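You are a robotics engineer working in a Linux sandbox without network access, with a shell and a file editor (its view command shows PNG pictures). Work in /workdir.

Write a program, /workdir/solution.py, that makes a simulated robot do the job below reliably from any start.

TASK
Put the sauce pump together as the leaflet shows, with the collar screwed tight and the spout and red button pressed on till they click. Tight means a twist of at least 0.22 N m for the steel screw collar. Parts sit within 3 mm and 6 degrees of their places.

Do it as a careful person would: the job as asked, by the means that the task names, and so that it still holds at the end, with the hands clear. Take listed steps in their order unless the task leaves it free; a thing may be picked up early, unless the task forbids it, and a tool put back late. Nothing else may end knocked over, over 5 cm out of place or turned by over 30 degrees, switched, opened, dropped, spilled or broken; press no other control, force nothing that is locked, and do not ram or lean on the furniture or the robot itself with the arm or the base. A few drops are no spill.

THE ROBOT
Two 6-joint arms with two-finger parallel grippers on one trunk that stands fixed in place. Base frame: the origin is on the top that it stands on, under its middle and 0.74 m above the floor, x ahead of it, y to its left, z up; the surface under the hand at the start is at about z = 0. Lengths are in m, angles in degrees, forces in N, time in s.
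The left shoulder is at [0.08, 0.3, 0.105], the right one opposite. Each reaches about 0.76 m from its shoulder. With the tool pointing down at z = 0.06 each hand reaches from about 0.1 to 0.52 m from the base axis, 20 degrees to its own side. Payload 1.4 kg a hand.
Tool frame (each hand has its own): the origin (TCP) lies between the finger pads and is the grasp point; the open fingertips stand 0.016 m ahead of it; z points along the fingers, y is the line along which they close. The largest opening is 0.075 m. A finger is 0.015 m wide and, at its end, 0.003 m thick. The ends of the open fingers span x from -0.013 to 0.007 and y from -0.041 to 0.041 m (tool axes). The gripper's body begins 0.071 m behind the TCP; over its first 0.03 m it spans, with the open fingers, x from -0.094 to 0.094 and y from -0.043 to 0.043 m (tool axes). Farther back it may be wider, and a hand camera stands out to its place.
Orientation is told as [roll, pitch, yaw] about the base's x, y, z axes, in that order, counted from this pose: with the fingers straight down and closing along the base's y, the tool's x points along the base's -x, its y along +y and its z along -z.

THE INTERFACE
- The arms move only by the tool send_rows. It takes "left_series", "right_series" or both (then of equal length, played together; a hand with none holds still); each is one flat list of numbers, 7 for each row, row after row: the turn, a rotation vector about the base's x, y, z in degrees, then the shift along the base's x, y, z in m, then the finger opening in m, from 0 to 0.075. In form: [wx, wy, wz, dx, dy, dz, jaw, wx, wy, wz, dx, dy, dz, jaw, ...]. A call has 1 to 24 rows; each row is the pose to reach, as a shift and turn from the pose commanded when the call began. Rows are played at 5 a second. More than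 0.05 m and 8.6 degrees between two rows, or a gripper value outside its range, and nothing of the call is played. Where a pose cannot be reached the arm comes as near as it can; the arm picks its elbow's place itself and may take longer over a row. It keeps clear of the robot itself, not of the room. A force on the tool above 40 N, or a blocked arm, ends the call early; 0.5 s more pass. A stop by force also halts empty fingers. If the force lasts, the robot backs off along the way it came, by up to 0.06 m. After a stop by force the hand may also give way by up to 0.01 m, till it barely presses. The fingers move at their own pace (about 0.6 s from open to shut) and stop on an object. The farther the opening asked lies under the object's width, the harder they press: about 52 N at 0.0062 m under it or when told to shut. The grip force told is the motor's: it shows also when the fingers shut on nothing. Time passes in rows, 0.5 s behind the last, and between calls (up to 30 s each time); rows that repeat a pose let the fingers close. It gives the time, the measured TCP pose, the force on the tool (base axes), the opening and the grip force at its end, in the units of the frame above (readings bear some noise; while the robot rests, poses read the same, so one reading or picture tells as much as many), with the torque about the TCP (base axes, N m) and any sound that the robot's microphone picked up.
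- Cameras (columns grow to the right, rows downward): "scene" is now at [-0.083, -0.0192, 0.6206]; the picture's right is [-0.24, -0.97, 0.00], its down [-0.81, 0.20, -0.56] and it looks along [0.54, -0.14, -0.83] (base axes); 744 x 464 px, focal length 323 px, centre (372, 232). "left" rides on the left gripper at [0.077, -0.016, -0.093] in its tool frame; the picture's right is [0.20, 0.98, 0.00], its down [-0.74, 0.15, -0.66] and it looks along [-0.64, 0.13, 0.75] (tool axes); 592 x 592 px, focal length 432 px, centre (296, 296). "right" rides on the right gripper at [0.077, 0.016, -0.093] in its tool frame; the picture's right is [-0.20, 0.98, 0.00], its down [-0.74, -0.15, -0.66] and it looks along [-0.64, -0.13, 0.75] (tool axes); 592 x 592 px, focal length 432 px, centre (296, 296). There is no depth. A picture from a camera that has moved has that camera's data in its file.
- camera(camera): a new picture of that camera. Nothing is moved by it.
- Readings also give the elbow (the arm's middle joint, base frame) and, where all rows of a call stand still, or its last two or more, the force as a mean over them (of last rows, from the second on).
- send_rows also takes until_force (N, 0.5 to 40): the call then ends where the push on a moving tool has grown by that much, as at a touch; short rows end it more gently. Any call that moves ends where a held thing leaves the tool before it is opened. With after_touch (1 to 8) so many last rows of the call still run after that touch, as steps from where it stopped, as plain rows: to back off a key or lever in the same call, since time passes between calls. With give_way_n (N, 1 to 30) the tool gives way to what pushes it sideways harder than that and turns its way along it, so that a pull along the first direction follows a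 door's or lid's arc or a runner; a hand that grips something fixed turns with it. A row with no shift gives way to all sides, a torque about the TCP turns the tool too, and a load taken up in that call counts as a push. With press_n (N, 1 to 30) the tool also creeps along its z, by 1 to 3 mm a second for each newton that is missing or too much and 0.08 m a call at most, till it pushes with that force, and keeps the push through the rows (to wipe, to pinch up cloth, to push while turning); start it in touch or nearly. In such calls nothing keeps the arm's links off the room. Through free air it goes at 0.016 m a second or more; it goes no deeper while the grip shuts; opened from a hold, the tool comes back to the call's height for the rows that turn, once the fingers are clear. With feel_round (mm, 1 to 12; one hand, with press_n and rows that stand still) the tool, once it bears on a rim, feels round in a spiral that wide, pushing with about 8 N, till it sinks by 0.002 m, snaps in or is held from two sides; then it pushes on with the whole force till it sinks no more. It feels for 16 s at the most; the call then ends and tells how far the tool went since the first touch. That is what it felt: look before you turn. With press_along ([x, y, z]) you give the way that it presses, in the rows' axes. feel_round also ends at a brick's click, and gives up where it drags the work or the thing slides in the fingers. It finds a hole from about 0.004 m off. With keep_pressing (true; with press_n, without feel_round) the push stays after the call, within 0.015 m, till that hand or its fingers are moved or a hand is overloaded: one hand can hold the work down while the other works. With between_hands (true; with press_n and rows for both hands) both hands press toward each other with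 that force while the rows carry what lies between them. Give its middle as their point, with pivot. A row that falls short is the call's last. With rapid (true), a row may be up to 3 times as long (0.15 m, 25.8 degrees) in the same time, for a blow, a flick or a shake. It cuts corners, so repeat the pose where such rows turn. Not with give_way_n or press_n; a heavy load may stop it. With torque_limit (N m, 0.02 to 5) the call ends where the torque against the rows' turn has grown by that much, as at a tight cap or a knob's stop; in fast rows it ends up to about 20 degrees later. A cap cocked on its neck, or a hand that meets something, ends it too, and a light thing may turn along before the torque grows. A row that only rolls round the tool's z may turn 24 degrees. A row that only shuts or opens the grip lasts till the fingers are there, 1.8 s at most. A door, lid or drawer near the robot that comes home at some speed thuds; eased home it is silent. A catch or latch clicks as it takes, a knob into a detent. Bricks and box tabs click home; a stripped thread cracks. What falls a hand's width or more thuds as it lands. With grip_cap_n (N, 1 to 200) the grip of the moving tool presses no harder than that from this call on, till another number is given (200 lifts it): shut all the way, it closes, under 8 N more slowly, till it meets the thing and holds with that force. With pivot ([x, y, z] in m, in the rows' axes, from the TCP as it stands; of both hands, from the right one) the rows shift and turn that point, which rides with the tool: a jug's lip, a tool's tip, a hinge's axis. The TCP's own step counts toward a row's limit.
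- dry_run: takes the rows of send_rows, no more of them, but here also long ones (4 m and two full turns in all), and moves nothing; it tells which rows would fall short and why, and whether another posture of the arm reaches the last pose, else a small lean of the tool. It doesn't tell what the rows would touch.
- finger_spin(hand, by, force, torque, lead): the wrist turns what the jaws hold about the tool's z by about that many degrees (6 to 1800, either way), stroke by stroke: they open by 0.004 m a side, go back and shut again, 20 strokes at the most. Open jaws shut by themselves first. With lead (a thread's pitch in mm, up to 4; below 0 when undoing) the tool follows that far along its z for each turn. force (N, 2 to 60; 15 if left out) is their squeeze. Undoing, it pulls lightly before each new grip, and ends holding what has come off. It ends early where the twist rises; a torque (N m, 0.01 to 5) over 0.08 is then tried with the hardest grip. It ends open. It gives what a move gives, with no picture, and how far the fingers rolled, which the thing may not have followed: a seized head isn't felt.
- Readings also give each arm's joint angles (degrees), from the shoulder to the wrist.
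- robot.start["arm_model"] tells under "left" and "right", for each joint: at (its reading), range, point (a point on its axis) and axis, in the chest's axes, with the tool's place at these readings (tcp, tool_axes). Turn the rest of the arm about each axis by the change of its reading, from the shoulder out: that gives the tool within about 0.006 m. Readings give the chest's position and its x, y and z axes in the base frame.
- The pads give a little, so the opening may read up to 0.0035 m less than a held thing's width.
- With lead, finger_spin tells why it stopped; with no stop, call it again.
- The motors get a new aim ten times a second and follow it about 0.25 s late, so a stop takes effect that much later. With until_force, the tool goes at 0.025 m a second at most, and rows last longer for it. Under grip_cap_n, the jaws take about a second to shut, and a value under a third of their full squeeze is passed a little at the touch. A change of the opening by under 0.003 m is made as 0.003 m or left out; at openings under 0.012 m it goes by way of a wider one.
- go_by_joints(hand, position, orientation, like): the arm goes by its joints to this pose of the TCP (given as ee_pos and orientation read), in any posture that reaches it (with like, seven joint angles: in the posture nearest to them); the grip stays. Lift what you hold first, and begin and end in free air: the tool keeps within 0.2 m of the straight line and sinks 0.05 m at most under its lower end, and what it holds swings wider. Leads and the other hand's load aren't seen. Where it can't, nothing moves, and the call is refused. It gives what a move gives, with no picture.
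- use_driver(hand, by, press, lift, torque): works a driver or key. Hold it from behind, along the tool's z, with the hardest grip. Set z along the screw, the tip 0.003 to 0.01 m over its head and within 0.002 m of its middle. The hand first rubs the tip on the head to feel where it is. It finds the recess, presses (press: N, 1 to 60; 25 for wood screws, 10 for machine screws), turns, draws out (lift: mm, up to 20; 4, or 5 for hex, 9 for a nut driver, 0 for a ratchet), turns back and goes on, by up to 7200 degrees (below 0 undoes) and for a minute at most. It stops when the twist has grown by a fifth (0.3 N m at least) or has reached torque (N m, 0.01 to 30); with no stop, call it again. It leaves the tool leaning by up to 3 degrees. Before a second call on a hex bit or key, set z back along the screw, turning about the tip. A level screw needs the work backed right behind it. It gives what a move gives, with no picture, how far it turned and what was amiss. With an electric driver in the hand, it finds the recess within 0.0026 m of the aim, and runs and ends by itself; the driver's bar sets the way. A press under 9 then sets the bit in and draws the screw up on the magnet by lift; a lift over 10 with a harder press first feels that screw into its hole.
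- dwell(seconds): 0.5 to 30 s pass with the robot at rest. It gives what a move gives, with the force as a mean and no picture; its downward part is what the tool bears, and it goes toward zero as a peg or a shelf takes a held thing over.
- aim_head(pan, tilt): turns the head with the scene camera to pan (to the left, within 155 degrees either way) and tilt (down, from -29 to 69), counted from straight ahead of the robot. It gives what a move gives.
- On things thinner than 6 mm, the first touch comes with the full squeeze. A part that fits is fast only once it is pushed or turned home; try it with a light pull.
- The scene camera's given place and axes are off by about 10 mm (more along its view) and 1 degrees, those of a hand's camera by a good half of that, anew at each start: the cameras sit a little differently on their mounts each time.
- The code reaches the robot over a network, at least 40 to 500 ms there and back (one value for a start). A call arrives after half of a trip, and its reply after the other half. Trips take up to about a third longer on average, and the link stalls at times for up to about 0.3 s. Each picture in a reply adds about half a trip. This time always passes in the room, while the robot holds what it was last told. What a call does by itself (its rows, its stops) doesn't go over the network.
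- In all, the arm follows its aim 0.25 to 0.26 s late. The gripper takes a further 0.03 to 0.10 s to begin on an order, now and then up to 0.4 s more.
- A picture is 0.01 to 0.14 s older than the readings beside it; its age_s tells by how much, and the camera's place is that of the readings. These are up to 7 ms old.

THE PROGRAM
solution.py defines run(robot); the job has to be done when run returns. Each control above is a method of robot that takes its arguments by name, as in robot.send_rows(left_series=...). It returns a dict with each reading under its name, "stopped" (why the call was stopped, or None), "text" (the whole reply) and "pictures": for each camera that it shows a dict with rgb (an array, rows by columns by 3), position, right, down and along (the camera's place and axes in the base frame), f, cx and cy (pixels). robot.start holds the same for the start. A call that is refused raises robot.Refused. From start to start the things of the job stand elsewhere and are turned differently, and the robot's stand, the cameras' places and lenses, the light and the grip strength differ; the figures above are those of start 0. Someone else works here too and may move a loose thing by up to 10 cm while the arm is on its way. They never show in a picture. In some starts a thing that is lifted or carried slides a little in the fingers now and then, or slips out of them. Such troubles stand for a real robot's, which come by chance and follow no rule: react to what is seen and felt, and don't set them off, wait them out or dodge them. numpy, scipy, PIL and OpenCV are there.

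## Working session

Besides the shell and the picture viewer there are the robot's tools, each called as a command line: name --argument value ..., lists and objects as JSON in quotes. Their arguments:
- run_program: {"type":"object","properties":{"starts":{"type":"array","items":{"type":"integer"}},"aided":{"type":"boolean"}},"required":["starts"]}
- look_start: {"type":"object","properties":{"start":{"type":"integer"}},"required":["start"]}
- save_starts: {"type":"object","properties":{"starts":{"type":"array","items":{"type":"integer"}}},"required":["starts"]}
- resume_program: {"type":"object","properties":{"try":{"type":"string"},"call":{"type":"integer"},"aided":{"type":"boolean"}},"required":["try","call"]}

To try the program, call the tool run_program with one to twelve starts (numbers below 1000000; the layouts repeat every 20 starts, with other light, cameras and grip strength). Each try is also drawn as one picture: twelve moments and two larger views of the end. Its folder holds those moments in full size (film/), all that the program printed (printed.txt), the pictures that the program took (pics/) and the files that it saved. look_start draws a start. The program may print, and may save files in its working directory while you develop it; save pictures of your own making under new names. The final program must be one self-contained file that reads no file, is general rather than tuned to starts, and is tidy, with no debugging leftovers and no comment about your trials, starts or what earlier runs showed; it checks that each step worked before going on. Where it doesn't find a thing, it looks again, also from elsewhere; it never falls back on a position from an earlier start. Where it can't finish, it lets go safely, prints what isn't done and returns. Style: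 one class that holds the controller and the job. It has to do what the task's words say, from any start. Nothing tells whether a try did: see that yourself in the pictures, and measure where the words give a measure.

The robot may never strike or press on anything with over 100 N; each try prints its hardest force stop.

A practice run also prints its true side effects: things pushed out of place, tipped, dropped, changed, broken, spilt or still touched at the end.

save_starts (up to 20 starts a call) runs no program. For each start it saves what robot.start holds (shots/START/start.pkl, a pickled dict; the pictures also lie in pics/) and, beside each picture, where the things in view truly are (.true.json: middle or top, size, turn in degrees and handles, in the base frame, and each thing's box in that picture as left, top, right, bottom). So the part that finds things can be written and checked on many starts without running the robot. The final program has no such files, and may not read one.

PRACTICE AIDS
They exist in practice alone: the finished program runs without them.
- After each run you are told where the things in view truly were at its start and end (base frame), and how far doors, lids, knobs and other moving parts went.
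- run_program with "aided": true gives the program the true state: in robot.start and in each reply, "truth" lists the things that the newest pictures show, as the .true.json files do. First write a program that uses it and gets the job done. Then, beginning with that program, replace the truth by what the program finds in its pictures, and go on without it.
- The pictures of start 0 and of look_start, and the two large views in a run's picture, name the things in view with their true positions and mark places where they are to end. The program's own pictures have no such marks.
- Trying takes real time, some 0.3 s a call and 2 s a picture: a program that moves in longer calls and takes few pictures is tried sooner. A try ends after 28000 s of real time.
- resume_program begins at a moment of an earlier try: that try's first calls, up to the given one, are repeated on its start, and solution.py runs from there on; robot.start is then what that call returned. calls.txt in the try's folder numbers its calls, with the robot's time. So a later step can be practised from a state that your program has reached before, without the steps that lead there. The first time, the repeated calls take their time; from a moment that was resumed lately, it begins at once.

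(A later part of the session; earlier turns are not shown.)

run_program --starts '[142,145,150,153,155,119,114,104]' --aided true

```text
start 142: the program crashed; ended at 254 s after 208 calls; force stops 0; side effects: pump lid is still touched; picture: runs/043_start142/film.png
truly, at the start (base frame, m): steel pump jar middle [0.284, 0.116, 0.068], turned -153.0 degrees; black pump lid middle [0.415, 0.298, 0.029], turned 88.0 degrees; white pump barrel middle [0.323, 0.252, 0.065], turned -106.0 degrees; steel valve ball middle [0.267, 0.256, 0.03], turned -90.0 degrees; steel spring middle [0.426, 0.459, 0.04], turned 127.0 degrees; blue piston middle [0.427, 0.097, 0.052], turned -20.0 degrees; steel screw collar middle [0.371, -0.197, 0.025], turned 61.0 degrees; black pump spout middle [0.286, -0.16, 0.029], turned 165.0 degrees; red push button middle [0.467, -0.18, 0.02], turned -108.0 degrees; ball rest middle [0.267, 0.256, 0.018], turned -90.0 degrees; green prep board middle [0.342, 0.106, 0.006], turned -90.0 degrees; sauce pump leaflet middle [0.608, 0.101, 0.133], turned -94.0 degrees
truly, at the end (base frame, m): steel pump jar middle [0.285, 0.116, 0.068], turned -153.0 degrees; black pump lid middle [0.286, 0.117, 0.159], turned 27.0 degrees; white pump barrel middle [0.323, 0.252, 0.065], turned -106.0 degrees; steel valve ball middle [0.267, 0.256, 0.03], turned -90.0 degrees; steel spring middle [0.426, 0.459, 0.04], turned 127.0 degrees; blue piston middle [0.427, 0.097, 0.052], turned -20.0 degrees; steel screw collar middle [0.371, -0.197, 0.025], turned 61.0 degrees; green prep board middle [0.342, 0.106, 0.006], turned -90.0 degrees; ball rest middle [0.267, 0.256, 0.018], turned -90.0 degrees; sauce pump leaflet middle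 [0.608, 0.101, 0.133], turned -94.0 degrees
Traceback (most recent call last):
  File "solution.py", line 2133, in run
    b.persist('lid',go); b.say('END')
    ~~~~~~~~~^^^^^^^^^^
  File "solution.py", line 2007, in persist
    self.mark(name)  # dev
    ~~~~~~~~~^^^^^^
  File "solution.py", line 2070, in <lambda>
    PumpBuilder.mark=lambda self,tag:(_trim(),_mark0(self,tag))
                                              ~~~~~~^^^^^^^^^^
  File "solution.py", line 2042, in _mark
    pickle.dump(_state(self),open(f'st_{tag}.pkl','wb')); self.say('MARK',tag)
    ~~~~~~~~~~~^^^^^^^^^^^^^^^^^^^^^^^^^^^^^^^^^^^^^^^^^
AttributeError: Can't get local object 'run.<locals>.<lambda>'

start 145: the program crashed; ended at 372 s after 201 calls; force stops 0; side effects: pump lid is still touched; picture: runs/043_start145/film.png
truly, at the start (base frame, m): steel pump jar middle [0.221, 0.039, 0.068], turned -96.0 degrees; black pump lid middle [0.406, 0.172, 0.029], turned -164.0 degrees; white pump barrel middle [0.366, 0.373, 0.065], turned -64.0 degrees; steel valve ball middle [0.259, 0.154, 0.03], turned -88.0 degrees; steel spring middle [0.426, 0.357, 0.04], turned 96.0 degrees; blue piston middle [0.51, -0.152, 0.034], turned 26.0 degrees; steel screw collar middle [0.366, -0.238, 0.025], turned 167.0 degrees; black pump spout middle [0.236, -0.255, 0.029], turned 116.0 degrees; red push button middle [0.227, -0.113, 0.02], turned 99.0 degrees; ball rest middle [0.259, 0.154, 0.018], turned -88.0 degrees; green prep board middle [0.338, 0.006, 0.006], turned -88.0 degrees; sauce pump leaflet middle [0.611, -0.045, 0.133], turned -90.0 degrees
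truly, at the end (base frame, m): steel pump jar middle [0.297, 0.056, 0.068], turned 0.0 degrees; black pump lid middle [0.296, 0.054, 0.16], turned -180.0 degrees; white pump barrel middle [0.366, 0.373, 0.065], turned -64.0 degrees; steel valve ball middle [0.259, 0.154, 0.03], turned -88.0 degrees; steel spring middle [0.426, 0.357, 0.04], turned 96.0 degrees; blue piston middle [0.51, -0.152, 0.034], turned 26.0 degrees; steel screw collar middle [0.366, -0.238, 0.025], turned 167.0 degrees; black pump spout middle [0.236, -0.255, 0.029], turned 116.0 degrees; red push button middle [0.227, -0.113, 0.02], turned 99.0 degrees; green prep board middle [0.338, 0.006, 0.006], turned -88.0 degrees; ball rest middle [0.259, 0.154, 0.018], turned -88.0 degrees; sauce pump leaflet middle [0.611, -0.045, 0.133], turned -90.0 degrees
Traceback (most recent call last):
  File "solution.py", line 2133, in run
    b.persist('lid',go); b.say('END')
    ~~~~~~~~~^^^^^^^^^^
  File "solution.py", line 2007, in persist
    self.mark(name)  # dev
    ~~~~~~~~~^^^^^^
  File "solution.py", line 2070, in <lambda>
    PumpBuilder.mark=lambda self,tag:(_trim(),_mark0(self,tag))
                                              ~~~~~~^^^^^^^^^^
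  File "solution.py", line 2042, in _mark
    pickle.dump(_state(self),open(f'st_{tag}.pkl','wb')); self.say('MARK',tag)
    ~~~~~~~~~~~^^^^^^^^^^^^^^^^^^^^^^^^^^^^^^^^^^^^^^^^^
AttributeError: Can't get local object 'run.<locals>.<lambda>'

start 150: the program crashed; ended at 306 s after 209 calls; force stops 0; side effects: pump lid is still touched; picture: runs/043_start150/film.png
truly, at the start (base frame, m): steel pump jar middle [0.31, -0.01, 0.068], turned -90.0 degrees; black pump lid middle [0.424, 0.192, 0.029], turned -107.0 degrees; white pump barrel middle [0.448, 0.306, 0.065], turned 61.0 degrees; steel valve ball middle [0.265, 0.14, 0.03], turned -90.0 degrees; steel spring middle [0.214, 0.07, 0.04], turned 158.0 degrees; blue piston middle [0.455, 0.041, 0.052], turned 158.0 degrees; steel screw collar middle [0.375, -0.233, 0.025], turned 19.0 degrees; black pump spout middle [0.319, -0.377, 0.029], turned -26.0 degrees; red push button middle [0.224, -0.137, 0.02], turned -34.0 degrees; ball rest middle [0.265, 0.14, 0.018], turned -90.0 degrees; green prep board middle [0.34, -0.01, 0.006], turned -90.0 degrees; sauce pump leaflet middle [0.61, -0.01, 0.133], turned -90.0 degrees
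truly, at the end (base frame, m): steel pump jar middle [0.31, -0.01, 0.068], turned -90.0 degrees; black pump lid middle [0.31, -0.011, 0.162], turned -90.0 degrees; white pump barrel middle [0.448, 0.306, 0.065], turned 61.0 degrees; steel valve ball middle [0.265, 0.14, 0.03], turned -90.0 degrees; steel spring middle [0.214, 0.07, 0.04], turned 158.0 degrees; blue piston middle [0.455, 0.041, 0.052], turned 158.0 degrees; steel screw collar middle [0.375, -0.233, 0.025], turned 19.0 degrees; black pump spout middle [0.319, -0.377, 0.029], turned -26.0 degrees; red push button middle [0.224, -0.137, 0.02], turned -34.0 degrees; green prep board middle [0.34, -0.01, 0.006], turned -90.0 degrees; ball rest middle [0.265, 0.14, 0.018], turned -90.0 degrees; sauce pump leaflet middle [0.61, -0.01, 0.133], turned -90.0 degrees
Traceback (most recent call last):
  File "solution.py", line 2133, in run
    b.persist('lid',go); b.say('END')
    ~~~~~~~~~^^^^^^^^^^
  File "solution.py", line 2007, in persist
    self.mark(name)  # dev
    ~~~~~~~~~^^^^^^
  File "solution.py", line 2070, in <lambda>
    PumpBuilder.mark=lambda self,tag:(_trim(),_mark0(self,tag))
                                              ~~~~~~^^^^^^^^^^
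  File "solution.py", line 2042, in _mark
    pickle.dump(_state(self),open(f'st_{tag}.pkl','wb')); self.say('MARK',tag)
    ~~~~~~~~~~~^^^^^^^^^^^^^^^^^^^^^^^^^^^^^^^^^^^^^^^^^
AttributeError: Can't get local object 'run.<locals>.<lambda>'

start 153: the program crashed; ended at 313 s after 240 calls; force stops 0; side effects: pump lid is still touched; picture: runs/043_start153/film.png
truly, at the start (base frame, m): steel pump jar middle [0.211, 0.011, 0.068], turned 109.0 degrees; black pump lid middle [0.396, -0.132, 0.029], turned -164.0 degrees; white pump barrel middle [0.491, 0.274, 0.048], turned 168.0 degrees; steel valve ball middle [0.251, 0.123, 0.03], turned -87.0 degrees; steel spring middle [0.351, 0.321, 0.04], turned 126.0 degrees; blue piston middle [0.376, 0.047, 0.052], turned -37.0 degrees; steel screw collar middle [0.447, -0.299, 0.025], turned -25.0 degrees; black pump spout middle [0.313, -0.284, 0.029], turned -167.0 degrees; red push button middle [0.244, -0.144, 0.02], turned 30.0 degrees; ball rest middle [0.251, 0.123, 0.018], turned -87.0 degrees; sauce pump leaflet middle [0.601, 0.081, 0.133], turned -88.0 degrees; green prep board middle [0.332, -0.023, 0.006], turned -87.0 degrees
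truly, at the end (base frame, m): steel pump jar middle [0.28, -0.002, 0.068], turned 0.0 degrees; black pump lid middle [0.277, 0.0, 0.16], turned 179.0 degrees; white pump barrel middle [0.491, 0.274, 0.048], turned 168.0 degrees; steel valve ball middle [0.251, 0.123, 0.03], turned -87.0 degrees; blue piston middle [0.376, 0.047, 0.052], turned -37.0 degrees; steel screw collar middle [0.447, -0.299, 0.025], turned -25.0 degrees; black pump spout middle [0.313, -0.284, 0.029], turned -167.0 degrees; red push button middle [0.244, -0.144, 0.02], turned 30.0 degrees; green prep board middle [0.332, -0.023, 0.006], turned -87.0 degrees; ball rest middle [0.251, 0.123, 0.018], turned -87.0 degrees; sauce pump leaflet middle [0.601, 0.081, 0.133], turned -88.0 degrees
Traceback (most recent call last):
  File "solution.py", line 2133, in run
    b.persist('lid',go); b.say('END')
    ~~~~~~~~~^^^^^^^^^^
  File "solution.py", line 2007, in persist
    self.mark(name)  # dev
    ~~~~~~~~~^^^^^^
  File "solution.py", line 2070, in <lambda>
    PumpBuilder.mark=lambda self,tag:(_trim(),_mark0(self,tag))
                                              ~~~~~~^^^^^^^^^^
  File "solution.py", line 2042, in _mark
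    pickle.dump(_state(self),open(f'st_{tag}.pkl','wb')); self.say('MARK',tag)
    ~~~~~~~~~~~^^^^^^^^^^^^^^^^^^^^^^^^^^^^^^^^^^^^^^^^^
AttributeError: Can't get local object 'run.<locals>.<lambda>'

start 155: the program crashed; ended at 80 s after 34 calls; force stops 0; side effects: none; picture: runs/043_start155/film.png
truly, at the start (base frame, m): steel pump jar middle [0.249, -0.023, 0.068], turned -16.0 degrees; black pump lid middle [0.358, 0.223, 0.029], turned 179.0 degrees; white pump barrel middle [0.347, 0.392, 0.065], turned -145.0 degrees; steel valve ball middle [0.255, 0.194, 0.03], turned -87.0 degrees; steel spring middle [0.444, 0.396, 0.04], turned 49.0 degrees; blue piston middle [0.404, 0.1, 0.052], turned -31.0 degrees; steel screw collar middle [0.286, -0.149, 0.025], turned -40.0 degrees; black pump spout middle [0.31, -0.241, 0.029], turned -62.0 degrees; red push button middle [0.206, -0.132, 0.016], turned 88.0 degrees; ball rest middle [0.255, 0.194, 0.018], turned -87.0 degrees; green prep board middle [0.336, 0.047, 0.006], turned -87.0 degrees; sauce pump leaflet middle [0.6, 0.036, 0.133], turned -90.0 degrees
truly, at the end (base frame, m): steel pump jar middle [0.249, -0.023, 0.068], turned -16.0 degrees; black pump lid middle [0.355, 0.222, 0.029], turned -177.0 degrees; white pump barrel middle [0.347, 0.392, 0.065], turned -145.0 degrees; steel valve ball middle [0.255, 0.194, 0.03], turned -87.0 degrees; steel spring middle [0.444, 0.396, 0.04], turned 49.0 degrees; blue piston middle [0.404, 0.1, 0.052], turned -31.0 degrees; steel screw collar middle [0.286, -0.149, 0.025], turned -40.0 degrees; black pump spout middle [0.31, -0.241, 0.029], turned -62.0 degrees; red push button middle [0.206, -0.132, 0.016], turned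 88.0 degrees; green prep board middle [0.336, 0.047, 0.006], turned -87.0 degrees; ball rest middle [0.255, 0.194, 0.018], turned -87.0 degrees; sauce pump leaflet middle [0.6, 0.036, 0.133], turned -90.0 degrees
Trouble with the lid: the lid slipped out of the left hand
Traceback (most recent call last):
  File "solution.py", line 2006, in persist
    step()
    ~~~~^^
  File "solution.py", line 2122, in go
    b.bring(); t=entry('lid')
    ~~~~~~~^^
  File "solution.py", line 1694, in bring
    self.travel(hand, tools[0])
    ~~~~~~~~~~~^^^^^^^^^^^^^^^^
  File "solution.py", line 1491, in travel
    if stops is None or self.play(hand, stops):
                        ~~~~~~~~~^^^^^^^^^^^^^
  File "solution.py", line 943, in play
    if self.act("send_rows", **{hand + "_series": rows.ravel().tolist()}, **options):
       ~~~~~~~~^^^^^^^^^^^^^^^^^^^^^^^^^^^^^^^^^^^^^^^^^^^^^^^^^^^^^^^^^^^^^^^^^^^^^
  File "solution.py", line 893, in act
    raise RuntimeError(f"the {name} slipped out of the {hand} hand")
RuntimeError: the lid slipped out of the left hand

During handling of the above exception, another exception occurred:

Traceback (most recent call last):
  File "solution.py", line 2133, in run
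    b.persist('lid',go); b.say('END')
    ~~~~~~~~~^^^^^^^^^^
  File "solution.py", line 2012, in persist
    self.mark(f'trouble_{self.robot.n}')  # dev
    ~~~~~~~~~^^^^^^^^^^^^^^^^^^^^^^^^^^^
  File "solution.py", line 2070, in <lambda>
    PumpBuilder.mark=lambda self,tag:(_trim(),_mark0(self,tag))
                                              ~~~~~~^^^^^^^^^^
  File "solution.py", line 2042, in _mark
    pickle.dump(_state(self),open(f'st_{tag}.pkl','wb')); self.say('MARK',tag)
    ~~~~~~~~~~~^^^^^^^^^^^^^^^^^^^^^^^^^^^^^^^^^^^^^^^^^
AttributeError: Can't get local object 'run.<locals>.<lambda>'

start 119: the program crashed; ended at 330 s after 222 calls; force stops 0; side effects: pump lid is still touched; picture: runs/043_start119/film.png
truly, at the start (base frame, m): steel pump jar middle [0.212, -0.07, 0.068], turned 30.0 degrees; black pump lid middle [0.419, 0.095, 0.029], turned -143.0 degrees; white pump barrel middle [0.153, 0.065, 0.017], turned -111.0 degrees; steel valve ball middle [0.265, 0.04, 0.03], turned -90.0 degrees; steel spring middle [0.369, 0.304, 0.011], turned -180.0 degrees; blue piston middle [0.425, -0.151, 0.052], turned 175.0 degrees; steel screw collar middle [0.43, -0.403, 0.025], turned -173.0 degrees; black pump spout middle [0.238, -0.388, 0.029], turned 92.0 degrees; red push button middle [0.363, -0.443, 0.02], turned 77.0 degrees; green prep board middle [0.34, -0.11, 0.006], turned -90.0 degrees; sauce pump leaflet middle [0.61, -0.11, 0.133], turned -90.0 degrees; ball rest middle [0.265, 0.04, 0.018], turned -90.0 degrees
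truly, at the end (base frame, m): steel pump jar middle [0.282, -0.07, 0.068], turned 30.0 degrees; black pump lid middle [0.284, -0.071, 0.16], turned -149.0 degrees; white pump barrel middle [0.153, 0.065, 0.017], turned -111.0 degrees; steel valve ball middle [0.265, 0.04, 0.03], turned -90.0 degrees; steel spring middle [0.369, 0.304, 0.011], turned -180.0 degrees; blue piston middle [0.425, -0.151, 0.052], turned 175.0 degrees; steel screw collar middle [0.43, -0.403, 0.025], turned -173.0 degrees; black pump spout middle [0.238, -0.388, 0.029], turned 92.0 degrees; red push button middle [0.363, -0.443, 0.02], turned 77.0 degrees; green prep board middle [0.34, -0.11, 0.006], turned -90.0 degrees; ball rest middle [0.265, 0.04, 0.018], turned -90.0 degrees; sauce pump leaflet middle [0.61, -0.11, 0.133], turned -90.0 degrees
Traceback (most recent call last):
  File "solution.py", line 2133, in run
    b.persist('lid',go); b.say('END')
    ~~~~~~~~~^^^^^^^^^^
  File "solution.py", line 2007, in persist
    self.mark(name)  # dev
    ~~~~~~~~~^^^^^^
  File "solution.py", line 2070, in <lambda>
    PumpBuilder.mark=lambda self,tag:(_trim(),_mark0(self,tag))
                                              ~~~~~~^^^^^^^^^^
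  File "solution.py", line 2042, in _mark
    pickle.dump(_state(self),open(f'st_{tag}.pkl','wb')); self.say('MARK',tag)
    ~~~~~~~~~~~^^^^^^^^^^^^^^^^^^^^^^^^^^^^^^^^^^^^^^^^^
AttributeError: Can't get local object 'run.<locals>.<lambda>'

start 114: the program crashed; ended at 274 s after 228 calls; force stops 0; side effects: pump lid is still touched; picture: runs/043_start114/film.png
truly, at the start (base frame, m): steel pump jar middle [0.223, -0.048, 0.068], turned -89.0 degrees; black pump lid middle [0.345, 0.122, 0.029], turned -89.0 degrees; white pump barrel middle [0.287, 0.227, 0.065], turned -168.0 degrees; steel valve ball middle [0.225, 0.104, 0.03], turned -89.0 degrees; steel spring middle [0.22, 0.164, 0.04], turned 73.0 degrees; blue piston middle [0.329, -0.241, 0.052], turned -111.0 degrees; steel screw collar middle [0.381, -0.312, 0.025], turned -135.0 degrees; black pump spout middle [0.185, -0.338, 0.029], turned -130.0 degrees; red push button middle [0.191, -0.152, 0.02], turned -68.0 degrees; ball rest middle [0.225, 0.104, 0.018], turned -89.0 degrees; green prep board middle [0.304, -0.045, 0.006], turned -89.0 degrees; sauce pump leaflet middle [0.559, 0.024, 0.133], turned -89.0 degrees
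truly, at the end (base frame, m): steel pump jar middle [0.223, -0.048, 0.068], turned -89.0 degrees; black pump lid middle [0.222, -0.05, 0.16], turned -89.0 degrees; white pump barrel middle [0.287, 0.227, 0.065], turned -168.0 degrees; steel valve ball middle [0.225, 0.104, 0.03], turned -89.0 degrees; steel spring middle [0.22, 0.164, 0.04], turned 73.0 degrees; blue piston middle [0.329, -0.241, 0.052], turned -111.0 degrees; steel screw collar middle [0.381, -0.312, 0.025], turned -135.0 degrees; red push button middle [0.191, -0.152, 0.02], turned -68.0 degrees; green prep board middle [0.304, -0.045, 0.006], turned -89.0 degrees; ball rest middle [0.225, 0.104, 0.018], turned -89.0 degrees; sauce pump leaflet middle [0.559, 0.024, 0.133], turned -89.0 degrees
Traceback (most recent call last):
  File "solution.py", line 2133, in run
    b.persist('lid',go); b.say('END')
    ~~~~~~~~~^^^^^^^^^^
  File "solution.py", line 2007, in persist
    self.mark(name)  # dev
    ~~~~~~~~~^^^^^^
  File "solution.py", line 2070, in <lambda>
    PumpBuilder.mark=lambda self,tag:(_trim(),_mark0(self,tag))
                                              ~~~~~~^^^^^^^^^^
  File "solution.py", line 2042, in _mark
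    pickle.dump(_state(self),open(f'st_{tag}.pkl','wb')); self.say('MARK',tag)
    ~~~~~~~~~~~^^^^^^^^^^^^^^^^^^^^^^^^^^^^^^^^^^^^^^^^^
AttributeError: Can't get local object 'run.<locals>.<lambda>'

start 104: the program crashed; ended at 253 s after 203 calls; force stops 0; side effects: pump lid is still touched; picture: runs/043_start104/film.png
truly, at the start (base frame, m): steel pump jar middle [0.257, -0.053, 0.068], turned 20.0 degrees; black pump lid middle [0.436, 0.195, 0.029], turned 179.0 degrees; white pump barrel middle [0.156, 0.151, 0.017], turned -80.0 degrees; steel valve ball middle [0.265, 0.14, 0.03], turned -90.0 degrees; steel spring middle [0.342, 0.216, 0.04], turned -125.0 degrees; blue piston middle [0.34, 0.107, 0.052], turned -114.0 degrees; steel screw collar middle [0.453, -0.27, 0.025], turned 143.0 degrees; black pump spout middle [0.263, -0.268, 0.029], turned 83.0 degrees; red push button middle [0.224, -0.21, 0.02], turned 86.0 degrees; ball rest middle [0.265, 0.14, 0.018], turned -90.0 degrees; green prep board middle [0.34, -0.01, 0.006], turned -90.0 degrees; sauce pump leaflet middle [0.616, -0.003, 0.133], turned -89.0 degrees
truly, at the end (base frame, m): steel pump jar middle [0.257, -0.053, 0.068], turned 20.0 degrees; black pump lid middle [0.257, -0.053, 0.161], turned -160.0 degrees; white pump barrel middle [0.156, 0.151, 0.017], turned -80.0 degrees; steel valve ball middle [0.265, 0.14, 0.03], turned -90.0 degrees; steel spring middle [0.342, 0.216, 0.04], turned -125.0 degrees; blue piston middle [0.34, 0.107, 0.052], turned -114.0 degrees; steel screw collar middle [0.453, -0.27, 0.025], turned 143.0 degrees; black pump spout middle [0.263, -0.268, 0.029], turned 83.0 degrees; red push button middle [0.224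, -0.21, 0.02], turned 86.0 degrees; green prep board middle [0.34, -0.01, 0.006], turned -90.0 degrees; ball rest middle [0.265, 0.14, 0.018], turned -90.0 degrees; sauce pump leaflet middle [0.616, -0.003, 0.133], turned -89.0 degrees
Traceback (most recent call last):
  File "solution.py", line 2133, in run
    b.persist('lid',go); b.say('END')
    ~~~~~~~~~^^^^^^^^^^
  File "solution.py", line 2007, in persist
    self.mark(name)  # dev
    ~~~~~~~~~^^^^^^
  File "solution.py", line 2070, in <lambda>
    PumpBuilder.mark=lambda self,tag:(_trim(),_mark0(self,tag))
                                              ~~~~~~^^^^^^^^^^
  File "solution.py", line 2042, in _mark
    pickle.dump(_state(self),open(f'st_{tag}.pkl','wb')); self.say('MARK',tag)
    ~~~~~~~~~~~^^^^^^^^^^^^^^^^^^^^^^^^^^^^^^^^^^^^^^^^^
AttributeError: Can't get local object 'run.<locals>.<lambda>'
```

```bash
cd /workdir; ls; for d in runs/043_*; do echo $d; grep RESULT $d/dev.txt; done
```

```text
__pycache__
build.py
cams.pkl
cams2.pkl
core.py
data.py
dev.py
devlog.py
dv.sh
ed.py
exp
exp0.py
fing.pkl
fing.py
kin.py
lg.py
mk.sh
mon.sh
mon.txt
mont.py
pics
rp.py
runs
sh.pkl
sh.py
shots
solution.py
src
src_034
src_037
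src_042
start0
t1.py
t2.py
t3.py
t4.py
t5.py
t6.py
t7.py
t_arm.py
t_ball.py
t_bias.py
t_cal.py
t_crop.py
t_find.py
t_look.py
t_mount.py
t_noz.py
t_plan.py
t_s7.py
t_s7b.py
t_servo.py
t_sight.py
t_slip.py
t_x.py
t_y.py
t_z.py
tr.py
v
vis0.py
viz.py
runs/043_start104
[47 90s] RESULT 0 0 105.0 0.0
[58 102s] RESULT 1 0 105.2 0.7
[71 117s] RESULT 2 0 104.2 0.2
[85 133s] RESULT 1 1 103.9 0.7
[99 149s] RESULT 2 1 103.9 1.1
[110 160s] RESULT 0 1 104.3 0.5
[122 174s] RESULT 2 2 105.2 0.6
[147 197s] RESULT 0 2 105.6 1.0
[161 212s] RESULT 1 2 104.8 0.2
[175 225s] RESULT 0 3 104.6 0.1
[186 237s] RESULT 1 3 104.1 0.2
[203 253s] RESULT 2 3 104.6 0.2
runs/043_start114
[50 94s] RESULT 0 0 104.8 0.3
[64 108s] RESULT 1 0 105.1 0.1
[84 129s] RESULT 2 0 105.0 0.2
[94 142s] RESULT 1 1 104.5 0.6
[119 166s] RESULT 2 1 104.5 1.0
[134 180s] RESULT 0 1 104.2 0.4
[153 200s] RESULT 2 2 105.3 0.4
[168 214s] RESULT 0 2 105.0 0.5
[186 231s] RESULT 1 2 105.8 0.3
[203 246s] RESULT 0 3 104.7 0.6
[217 260s] RESULT 1 3 105.1 0.2
[228 273s] RESULT 2 3 104.5 1.0
runs/043_start119
[65 130s] RESULT 0 0 111.4 0.5
[75 144s] RESULT 1 0 104.7 0.3
[87 160s] RESULT 2 0 105.7 0.3
[112 188s] RESULT 1 1 104.7 0.5
[127 208s] RESULT 2 1 105.2 0.6
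[141 225s] RESULT 0 1 105.3 0.3
[151 239s] RESULT 2 2 104.8 0.0
[164 255s] RESULT 0 2 105.3 0.3
[177 272s] RESULT 1 2 104.8 0.1
[198 296s] RESULT 0 3 111.5 0.4
[209 311s] RESULT 1 3 106.7 0.2
[222 329s] RESULT 2 3 104.8 0.2
runs/043_start142
[49 91s] RESULT 0 0 110.5 0.3
[60 104s] RESULT 1 0 104.7 0.4
[70 116s] RESULT 2 0 104.6 0.4
[84 130s] RESULT 1 1 104.6 0.2
[101 148s] RESULT 2 1 104.8 0.3
[116 162s] RESULT 0 1 104.7 0.2
[127 174s] RESULT 2 2 111.5 0.4
[142 189s] RESULT 0 2 104.9 0.6
[152 200s] RESULT 1 2 104.9 0.7
[179 225s] RESULT 0 3 110.7 0.6
[190 237s] RESULT 1 3 111.5 1.0
[208 254s] RESULT 2 3 106.4 0.1
runs/043_start145
[66 175s] RESULT 0 0 105.0 0.4
[79 193s] RESULT 1 0 105.1 1.3
[92 212s] RESULT 2 0 104.8 1.2
[103 229s] RESULT 1 1 104.8 0.9
[116 247s] RESULT 2 1 104.7 0.5
[132 268s] RESULT 0 1 104.8 1.2
[144 287s] RESULT 2 2 104.4 0.1
[155 302s] RESULT 0 2 104.6 1.0
[168 321s] RESULT 1 2 104.6 0.3
[179 336s] RESULT 0 3 111.6 0.8
[190 353s] RESULT 1 3 104.6 1.2
[201 370s] RESULT 2 3 105.3 0.5
runs/043_start150
[50 101s] RESULT 0 0 104.9 0.1
[61 116s] RESULT 1 0 106.1 0.7
[80 139s] RESULT 2 0 105.5 0.5
[104 166s] RESULT 1 1 105.2 1.2
[115 182s] RESULT 2 1 103.9 0.1
[128 199s] RESULT 0 1 111.0 1.3
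[141 216s] RESULT 2 2 104.8 0.6
[158 236s] RESULT 0 2 112.6 0.9
[169 252s] RESULT 1 2 105.2 0.9
[181 267s] RESULT 0 3 105.3 0.8
[194 284s] RESULT 1 3 105.7 0.3
[209 305s] RESULT 2 3 105.2 0.3
runs/043_start153
[69 128s] RESULT 0 0 112.0 0.5
[92 150s] RESULT 1 0 105.8 0.1
[102 163s] RESULT 2 0 105.2 0.5
[116 179s] RESULT 1 1 104.5 0.3
[127 193s] RESULT 2 1 105.3 0.3
[137 204s] RESULT 0 1 111.9 0.4
[155 222s] RESULT 2 2 105.0 0.2
[178 246s] RESULT 0 2 105.9 0.7
[191 262s] RESULT 1 2 104.8 0.8
[206 277s] RESULT 0 3 105.1 0.4
[217 290s] RESULT 1 3 105.1 0.5
[240 313s] RESULT 2 3 106.2 0.0
runs/043_start155
```

```bash
cd /workdir; cat src/g_parts.py
```

```text
    def take(self, name):
        """Pick a part up. Tells the stopover at which to set it down again, or None if it can go to its seat."""
        for _ in range(5):
            if name not in self.things and not self.seek(name):
                raise RuntimeError(f"the {name} can't be found")
            plan = self.plan(name)
            hand, self.things[name] = plan.hand, plan.start
            self.say('take', name, hand, round(plan.merit, 2), 'lean', round(180 - slant(plan.hold)), plan.stopover is not None and plan.stopover[:2, 3] * 100)  # dev
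            self.park(OTHER[hand])
            self.opening[hand] = gape(name)
            self.misses.append((hand, plan.start @ plan.hold))  # till the part is gripped, or the plan outdated
            starts, ease = self.approaches(hand, name, plan.start @ plan.hold)
            self.travel(hand, starts[ease.argmax()])
            if self.confirm(name, hand):
                break
            if name in self.things:
                self.misses.pop()
        else:
            raise RuntimeError(f"the {name} doesn't show clearly")
        goal = self.things[name] @ plan.hold
        there = self.settle(hand, goal @ pose(-0.008 * Z), within=BLOCKED, step=0.015) < BLOCKED \
            and self.settle(hand, goal, within=0.0012) < 0.004
        width = self.grip(hand, 0, 15 if name == "ball" else 200) if there else 1
        self.tell(hand, 'shut')  # dev
        if abs(width + 0.0015 - span(name, plan.hold)) > 0.004:
            self.grip(hand, gape(name))
            self.withdraw(hand)
            if width < 0.003 and name != "jar":
                self.refute(name, self.things[name])
            raise RuntimeError(f"the {hand} hand missed the {name}")
        self.misses.pop()
        grip = inv(self.tool(hand)) @ self.things.pop(name)
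        grip[1, 3] -= carry(grip, plan.hold[:3, 3])[1]
        if name == "ball":
            grip = pose(carry(grip, middle(name)), BALL_HOLD[:3, :3].T) @ pose(-middle(name))
        self.load = SimpleNamespace(hand=hand, name=name, width=width, grip=grip)
        self.glide(hand, LIFT @ self.tool(hand), 0.012)
        return plan.stopover

    def let_go(self, frame):
        """Open the hand, which leaves its part in this pose, and take it away."""
        load, self.load = self.load, None
        self.things[load.name] = frame
        self.grip(load.hand, min(gape(load.name), load.width + 0.032))
        self.withdraw(load.hand)

    def set_down(self, frame):
        """Carry the held part to a pose on the board and leave it there."""
        hand, goal = self.load.hand, frame @ inv(self.load.grip)
        self.travel(hand, LIFT @ goal)
        self.glide(hand, pose(0.006 * Z) @ goal, 0.01)
        self.glide(hand, pose(-0.002 * Z) @ goal, 0.003)
        self.tell(hand, 'down')  # dev
        self.relax(hand, max(-self.reading[hand + "_contact_force"][2], 0))
        self.tell(hand, 'relaxed')  # dev
        self.let_go(frame)

    def watch(self, hand, spot, other):
        """Have the idle hand look at a spot from the side, clear of the other arm at these joint readings. Tells whether it can."""
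        azimuth, lean, far = np.array(list(product(np.arange(-120, 130, 10), range(30, 80, 10), (0.24, 0.27, 0.3, 0.34)))).T
        turns = tool_turn(azimuth, lean)
        tools = pose(spot, turns) @ pose(-carry(self.mount[hand], far[:, None] * unit((0, -0.25, 1))))
        across = np.abs(np.sin(np.radians(azimuth - bearing(self.arm(OTHER[hand], other[0])[0][:3, 2]))))
        ease = np.minimum.reduce([self.ease(hand, tools @ pose(0.015 * Z), OPEN, other=joints) for joints in other])
        merit = ease * (0.3 + across) * (0.6 - far) * np.interp(lean, (30, 40, 50, 60, 70), (0.95, 1, 0.95, 0.4, 0.25))
        self.opening[hand] = OPEN
        for best in np.argsort(-merit)[:min(20, np.count_nonzero(merit))]:
            if self.route(hand, tools[best]) is not None:
                self.say('watch', hand, np.round(ease[best], 2), azimuth[best], lean[best], far[best], across[best].round(2))  # dev
                self.travel(hand, tools[best])
                return True
        return False

    def bring(self):
        """Carry the held part over the pump, with the idle hand or else the head looking on."""
        hand, name, held = self.load.hand, self.load.name, inv(self.load.grip)
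        for _ in range(3):
            seats = self.seats(name)
            ease = self.seat_ease(hand, name, seats, held)
            if not ease.any():
                raise RuntimeError(f"the {hand} hand can't bring the {name} to its seat")
            heights = np.array([entry(name) + HOVER, release_height(name, held)])
            tools = seats[:, None] @ pose(heights[:, None] * Z) @ held
            tools = tools[(ease * (1 - np.nan_to_num(np.abs(self.solve(hand, tools[:, 0])[:, 4:]).sum(-1)) / 500)).argmax()]
            self.park(OTHER[hand])
            self.travel(hand, tools[0])
            jar = self.things["jar"]
            watched = self.watch(OTHER[hand], carry(jar, (entry(name) + 0.01) * Z), self.solve(hand, tools))
            self.onlookers = hand, OTHER[hand] if watched else "scene"
            self.review([self.look("scene")])
            if same_place("jar", jar, self.things["jar"], 2):
                break

    def held(self):
        """The pose of the held part on the jar."""
        return inv(self.things["jar"]) @ self.tool(self.load.hand) @ self.load.grip

    def aim(self, height, shift=np.zeros(3), tip=np.zeros(3)):
        """The tool pose that holds the part over its base, with its foot at this height on the jar."""
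        name, jar = self.load.name, self.things["jar"]
        mouth = carry(inv(jar) @ self.things[PARTS[name].base], 2 * middle(PARTS[name].base))
        yaw = bearing(self.held()[:3, 0])
        yaw -= wrapped(yaw, PERIOD[name]) if name in PERIOD else 0
        upright = pose((*mouth[:2], height), spin(Z, yaw))
        return jar @ nudged(upright, np.r_[shift, tip], HOLLOW.get(name, 0) * Z) @ inv(self.load.grip)

    def sight(self, first):
        """Fit the held part, the pump and both hands' poses to a picture from each side."""
        name, views = self.load.name, [self.look(camera) for camera in self.onlookers]
        before = self.load.grip, self.things['jar'], self.tool(self.load.hand)  # dev
        if first:
            for view in views:
                if view.camera in SIDE and np.array_equal(self.trim[view.camera], self.calibrated[view.camera]):
                    self.register(view)
            starts = {}, *(self.search(views, [name], {name: self.freedom(name)}, 3) for _ in range(2))
            self.fit(views, [name], (10, 7, 5, 3), {}, starts)
        share = self.fit_pump(views, [name])
        self.say('sight', 'grip', (self.load.grip - before[0])[:3, 3] * 1000, vector_of(self.load.grip @ inv(before[0])), 'jar', (self.things['jar'] - before[1])[:2, 3] * 1000, 'tool', (self.tool(self.load.hand) - before[2])[:3, 3] * 1000, np.array([[100 * self.shows([v], n)[0] for v in views] for n in ([name], [PARTS[name].base], self.built)]).ravel().astype(int), 'at', self.held()[:3, 3] * 1000)  # dev
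        self.snap(views, 'sight_' + name)  # dev
        if share < 0.4 or first and name != "ball" and self.shows(views, [name])[0] < 0.3:
            raise RuntimeError(f"the {name} doesn't show over the pump")

    def steer(self, *aim):
        """Bring the held part to an aim over its base, by looking and correcting."""
        hand = self.load.hand
        for count in range(4):
            self.sight(count == 0)
            goal = self.aim(*aim)
            miss = ((goal - self.tool(hand)) @ self.load.grip)[:3, 3]
            if norm(miss[:2]) < 0.0008 and abs(miss[2]) < 0.002:
                break
            self.settle(hand, goal, self.load.grip[:3, 3])
            if self.bears(hand):
                raise RuntimeError(f"the {self.load.name} meets the pump too early")

    def lower(self, aims, step, force=0):
        """Take the held part through these aims, in touch. Tells the height that its foot gets to."""
        hand = self.load.hand
        self.press(hand, self.line(hand, [self.tool(hand), *(self.aim(*aim) for aim in aims)], step), self.load.grip[:3, 3], force)
        self.tell(hand, 'lower ' + str(self.held()[:3, 3] * 1000) + str(self.held()[:2, 2] * 57.3))  # dev
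        return self.held()[2, 3]

    def tilts(self):
        """Ways to lead the held part in by one edge, each a shift and a tip; those that cramp a joint come last."""
        hand, name, ways = self.load.hand, self.load.name, []
        for turn in (0, 110, 220, 330):
            side = spin(Z, turn) @ unit((inv(self.things["jar"]) @ self.tool(hand))[:3, 2] * (-1, -1, 0))
            side = np.sign(side) * (1, 1, 0) if name == "lid" else side
            shift = 0.0025 * side * (-1 if PARTS[name].base in ("piston", "spout") else 1)
            ways.append((shift, (4 if name == "lid" else 7) * unit(np.cross(Z, side))))
        return sorted(ways, key=lambda way: joint_room(self.solve(hand, self.aim(entry(name), *way))) < 10)

    def insert(self):
        """Start the held part into or onto its base: tipped so that one edge leads, then pushed across and set upright."""
        hand, name = self.load.hand, self.load.name
        top, touch, rise = entry(name), entry(name) - HOLLOW.get(name, 0), 0.007 if name == "lid" else 0.004
        for shift, tip in self.tilts():
            self.steer(top + rise, -shift, tip)
            dip = (touch - 0.003, -shift, tip), (touch - 0.005, shift, tip), (touch - 0.007, shift), (touch - 0.01,)
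            if self.lower([(touch + rise, -shift, tip), *dip], 0.002) < touch - (0.0035 if name in ("lid", "button") else 0.0055):
                return
            self.lower([(top + 0.01,)], 0.005)
        raise RuntimeError(f"the {name} won't go into its place")
```

```bash
cd /workdir; cat ed.py | head -40; cat src/h_job.py
```

```text
def sub(f,a,b):
    import glob
    f=glob.glob(f'/workdir/src/{f}_*.py')[0] if len(f)==1 else f
    s=open(f).read(); assert s.count(a)==1,(f,a,s.count(a)); open(f,'w').write(s.replace(a,b))
def meth(f,name,new):
    """replace a method or function"""
    import glob,re
    f=glob.glob(f'/workdir/src/{f}_*.py')[0] if len(f)==1 else f
    s=open(f).read(); m=re.search(r'^( *)def '+name+r'\(',s,re.M); ind=m.group(1)
    e=re.search(r'\n\n+(?='+(ind+r'\S|\S' if ind else r'\S')+')',s[m.start():]); end=m.start()+e.start() if e else len(s.rstrip('\n'))
    open(f,'w').write(s[:m.start()]+new.strip('\n')+s[end:] if new else s[:m.start()]+s[end:].lstrip('\n'))

    def push_home(self):
        """Press the held part down ever harder till it clicks."""
        hand, name, clicks = self.load.hand, self.load.name, self.clicks
        joints, point = self.solve(hand, self.aim(PARTS[name].seat)[None]), self.load.grip[:3, 3]
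        for force in (6, 12, 16, 20, 25, 30, 35):
            self.press(hand, joints.repeat(3, 0), point, force)
            self.tell(hand, f'push {force} {self.held()[:3, 3] * 1000}')  # dev
            if self.clicks > clicks:
                break
        self.relax(hand)
        if self.clicks == clicks:
            raise RuntimeError(f"the {name} doesn't click")

    def inspect(self, name):
        """Look at a part that has just been let go, and count it as loose if it isn't in its place."""
        views = [self.look(camera) for camera in self.onlookers]
        self.fit_pump(views, [], {name: SEAT_SPREAD})
        self.read_label(views)
        (share, count), frame = self.shows(views, [name]), inv(self.things["jar"]) @ self.things[name]
        self.say('inspect', name, round(share, 2), count, frame[:3, 3] * 1000, slant(frame).round(1), 'label', round(self.label_vote, 2))  # dev
        self.snap(views, 'inspect_' + name)  # dev
        missing = count > 30 and share < 0.3
        astray = share > 0.5 and (abs(frame[2, 3] - PARTS[name].seat) > 0.0028 or slant(frame) > (2.5 if name == "lid" else 6))
        if missing or astray:
            self.built.remove(name)
            if missing:
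                del self.things[name]
            raise RuntimeError(f"the {name} isn't in its place")

    def sink(self, depth):
        """Lower the held part till its foot is at this height; where it catches, try again a little to each side."""
        for side in (0 * X, X, -X, Y, -Y):
            goal = depth, 0.002 * side
            height = self.lower([(self.held()[2, 3], 0.002 * side), goal], 0.004)
            if 0.004 < height - depth < 0.01:  # it may be only the joints' friction that holds it back
                height = self.lower([goal], 0.004, 3)
                self.relax(self.load.hand)
            if height < depth + 0.005:
                return
            self.lower([(height + 0.005,)], 0.005)
        raise RuntimeError(f"the {self.load.name} is stuck above its place")

    def seat(self):
        """Put the held part, which hangs over the pump, into its place and let it go."""
        hand, name = self.load.hand, self.load.name
        height = PARTS[name].seat + THREAD * (name == "collar")
        depth = max(height - 0.0015, release_height(name, inv(self.load.grip)) * (name in ("ball", *SLENDER)))
        if name == "ball":
            self.steer(depth + 0.005)
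        else:
            self.insert()
        if name == "collar":
            self.steer(entry("ball") + 0.005)
        if name in ("spout", "button"):
            self.push_home()
        else:
            self.sink(depth)
        held = inv(self.load.grip)
        self.built.append(name)
        self.let_go(self.aim(height) @ self.load.grip)
        if name in ("lid", "barrel", "piston"):
            self.inspect(name)
        if name == "spout":
            self.align(hand, held)

    def align(self, hand, held):
        """See that the seated spout points to the label's side; where it doesn't, take it like this again and turn it."""
        for _ in range(4):
            views, spreads = [self.look(camera) for camera in self.onlookers], {"spout": np.r_[np.zeros(5), 4]}
            self.fit(views, ["spout"], (5, 3), spreads, [{}, self.search(views, ["spout"], spreads, 2, 100)])
            self.fit_pump(views, [], {"spout": SEAT_SPREAD / 2})
            spout, point = self.things["spout"], inv(held)[:3, 3]
            miss = bearing((inv(self.things["jar"]) @ spout)[:3, 0])
            self.say('align', round(miss, 1), round(self.shows(views, ['spout'])[0], 2), (inv(self.things['jar']) @ spout)[:3, 3] * 1000)  # dev
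            self.snap(views, 'align')  # dev
            if abs(miss) < 2.5:
                return
            self.glide(hand, spout @ held @ pose(-0.008 * Z), 0.015)
            self.settle(hand, spout @ held)
            self.grip(hand, 0)
            self.things["spout"] = spout @ turned(Z, -miss)
            self.press(hand, self.line(hand, [spout @ held, self.things["spout"] @ held], 0.005, 2), point)
            self.grip(hand, gape("spout"))
            self.withdraw(hand)
        print("The spout doesn't point straight to the label's side.")

    def stroke(self):
        """The hand that can turn the collar farthest at a time, and its holds along that clockwise stroke."""
        (grid, liking), options = holds("collar"), []
        grid, liking = grid[:, ::3], liking[:, ::3]
        for hand in SIDE:
            tools = pose(self.things["collar"][:3, 3]) @ grid
            ease = np.minimum(*(self.ease(hand, step, OPEN, ("collar",)) for step in (tools, tools @ BACK_OFF)))
            for count in range(4, 13):
                merit = np.min([np.roll(ease, step, 0) for step in range(count)], 0) * liking ** 3 * count
                first, kind = np.unravel_index(merit.argmax(), merit.shape)
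                options.append((merit.max(), hand, grid[first - np.arange(count), kind]))
        merit, hand, stroke = max(options, key=lambda option: option[0])
        self.say('stroke', hand, round(merit, 1), len(stroke), round(180 - slant(stroke[0])))  # dev
        if merit <= 0:
            raise RuntimeError("no hand can turn the collar")
        return hand, stroke

    def twist(self, hand, tools):
        """Turn the gripped collar along these tool poses, row by row once it resists. Tells whether it has come tight.

        Bearing down keeps the jar from turning along, up to a twist that is still safe for the thread.
        """
        point, joints = carry(inv(tools[0]), self.things["collar"][:3, 3]), self.line(hand, tools, 0.005, 4)
        self.press(hand, joints[:1].repeat(2, 0), point, 9)
        self.tell(hand, 'idle')  # dev
        if self.reading[hand + "_wrist_torque"][2] < TIGHT / 2:
            self.press(hand, joints, point, 9, torque_limit=TIGHT / 2)
            self.tell(hand, 'twist')  # dev
        twists = [0, 0]
        for row in joints[norm(joints - self.joints(hand), axis=1).argmin() + 1:]:
            self.press(hand, row[None].repeat(2, 0), point, 12)
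            twists.append(self.reading[hand + "_wrist_torque"][2])
            if min(twists[-2:]) > TIGHT:
                break
        if twists[2:]: self.say('steps', np.round(np.array(twists[2:]) * 100))  # dev
        self.relax(hand)
        return min(twists[-2:]) > TIGHT

    def screw(self):
        """Screw the collar down stroke by stroke till it is tight."""
        hand, stroke = self.stroke()
        self.park(OTHER[hand])
        self.opening[hand], tight = OPEN, False
        self.travel(hand, pose(self.things["collar"][:3, 3]) @ stroke[0] @ BACK_OFF)
        self.register(self.look(hand))
        for _ in range(30):
            view = self.look(hand)
            self.find_pump([view], 0.002, 4)
            self.fit_pump([view], [], dict.fromkeys(self.built, np.zeros(6)) | {"collar": np.r_[0.001 * Z, 0, 0, 0]})
            above = (inv(self.things["jar"]) @ self.things["collar"])[2, 3] - PARTS["collar"].seat
            self.say('screw', round(self.shows([view], self.built)[0], 2), round(self.shows([view], ['collar'])[0], 2), round(above * 1000, 1), self.things['jar'][:2, 3] * 1000, round(bearing(self.things['jar'][:3, 0]), 1))  # dev
            self.snap([view], 'screw')  # dev
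            if self.shows([view], ["collar"])[0] < 0.35:
                break
            tools = pose(self.things["collar"][:3, 3]) @ stroke
            self.settle(hand, tools[0], within=0.0012)
            self.grip(hand, 0)
            try:
                tight = self.twist(hand, tools)
            finally:
                self.grip(hand, OPEN)
            self.things["collar"] = pose(-min(above, PITCH * len(stroke) / 36) * Z) @ self.things["collar"]
            if tight:
                break
            self.play(hand, self.solve(hand, tools[::-1]))
        self.withdraw(hand)
        self.park(hand)
        self.find_pump([self.look("scene")], 0.005, 15)
        if not tight or above > THREAD / 2:
            raise RuntimeError("the collar isn't screwed home")
        lid_turn = wrapped(bearing((inv(self.things["jar"]) @ self.things["lid"])[:3, 0]), 180)
        self.things["jar"] = self.things["jar"] @ turned(Z, lid_turn + LID_PLAY)

    def stand_jar(self):
        """See that the jar stands level and well on the board, where both hands can work on it."""
        for count in range(4):
            jar = self.things.get("jar")
            if jar is not None and slant(jar) < 2 and board_edge(self.things["board"], jar[:3, 3])[0] > 0.032 \
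                    and (count or self.failures or norm(jar[:2, 3] - WORK_PLACE) < 0.16):
                self.built.append("jar")
                return
            self.set_down(self.take("jar"))
            self.park(*SIDE)
            self.find("jar", [self.look("scene")])
        raise RuntimeError("the jar doesn't stand well")

    def add(self, name):
        """Do what is left of one step of the leaflet."""
        if not self.things:
            self.survey()
        if name == "jar":
            self.stand_jar()
        for _ in range(4):
            if name not in self.built:
                stopover = None if self.load else self.take(name)
                if stopover is None:
                    self.bring()
                    self.seat()
                else:
                    self.set_down(stopover)
                    if name in TOPPLED and slant(stopover) > 1:
                        del self.things[name]
        if name not in self.built:
            raise RuntimeError(f"no hold suits the {name}")
        if name == "collar":
            self.screw()

    def put_aside(self):
        """Set the held part down wherever there is room, upright if that can be."""
        hand, name, held = self.load.hand, self.load.name, inv(self.load.grip)
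        frames = np.array(list(self.stopovers(name, self.tool(hand)[:2, 3], True))).reshape(-1, 1, 4, 4)
        frames = (frames @ turned(Z, np.arange(0, 360, PERIOD.get(name, 30)))).reshape(-1, 4, 4)
        tools = pose(0.004 * Z) @ frames @ held
        ease = np.minimum(*(self.ease(hand, step, gape(name), (name,)) for step in (tools, tools @ BACK_OFF)))
        if not ease.any():
            raise RuntimeError(f"there is no place for the {name}")
        self.set_down(frames[(ease * np.where(slant(frames) < 1, 1, 0.5 if name in SLENDER else 0.01)).argmax()])

    def lift_off(self):
        """Lift the held part till it is clear of the pump, if it is in or on it."""
        height = entry(self.load.name) + HOVER if self.built else 0
        for _ in range(5):
            if self.built and norm(self.held()[:2, 3]) < 0.025 and self.held()[2, 3] < height - 0.005:
                self.glide(self.load.hand, self.aim(height), 0.008)

    def recover(self):
        """Get clear after a trouble, and see what has changed."""
        if self.load:
            self.lift_off()
        self.park(*SIDE)
        self.review([self.look("scene")])
        if self.load and (self.failures > 1 or self.load.name == "jar"):
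            self.put_aside()

    def leave(self):
        """Put down what is still held, and take the hands out of the way."""
        if self.load:
            self.lift_off()
            self.put_aside()
        self.park(*SIDE)

    def persist(self, name, step):
        """Try one step of the job till it is done. Tells whether it is."""
        for self.failures in range(8):
            try:
                if self.failures:
                    self.recover()
                step()
                self.mark(name)  # dev
                return True
            except (RuntimeError, ValueError, LookupError, self.robot.Refused) as trouble:
                print(f"Trouble with the {name}: {trouble}")
                self.say('TROUBLE', name, trouble, '' if isinstance(trouble, RuntimeError) else __import__('traceback').format_exc())  # dev
                self.mark(f'trouble_{self.robot.n}')  # dev
        return False

    def build(self):
        """Do the whole job, and leave the hands empty and clear."""
        self.raise_arms()
        left = list(PARTS)
        while left and self.persist(left[0], partial(self.add, left[0])):
            left.pop(0)
        if not self.persist("hands", self.leave):
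            left.append("getting the hands clear")
        print("Not done: " + ", ".join(left) if left else "The pump is put together.")


def run(robot):
    PumpBuilder(robot).build()
```

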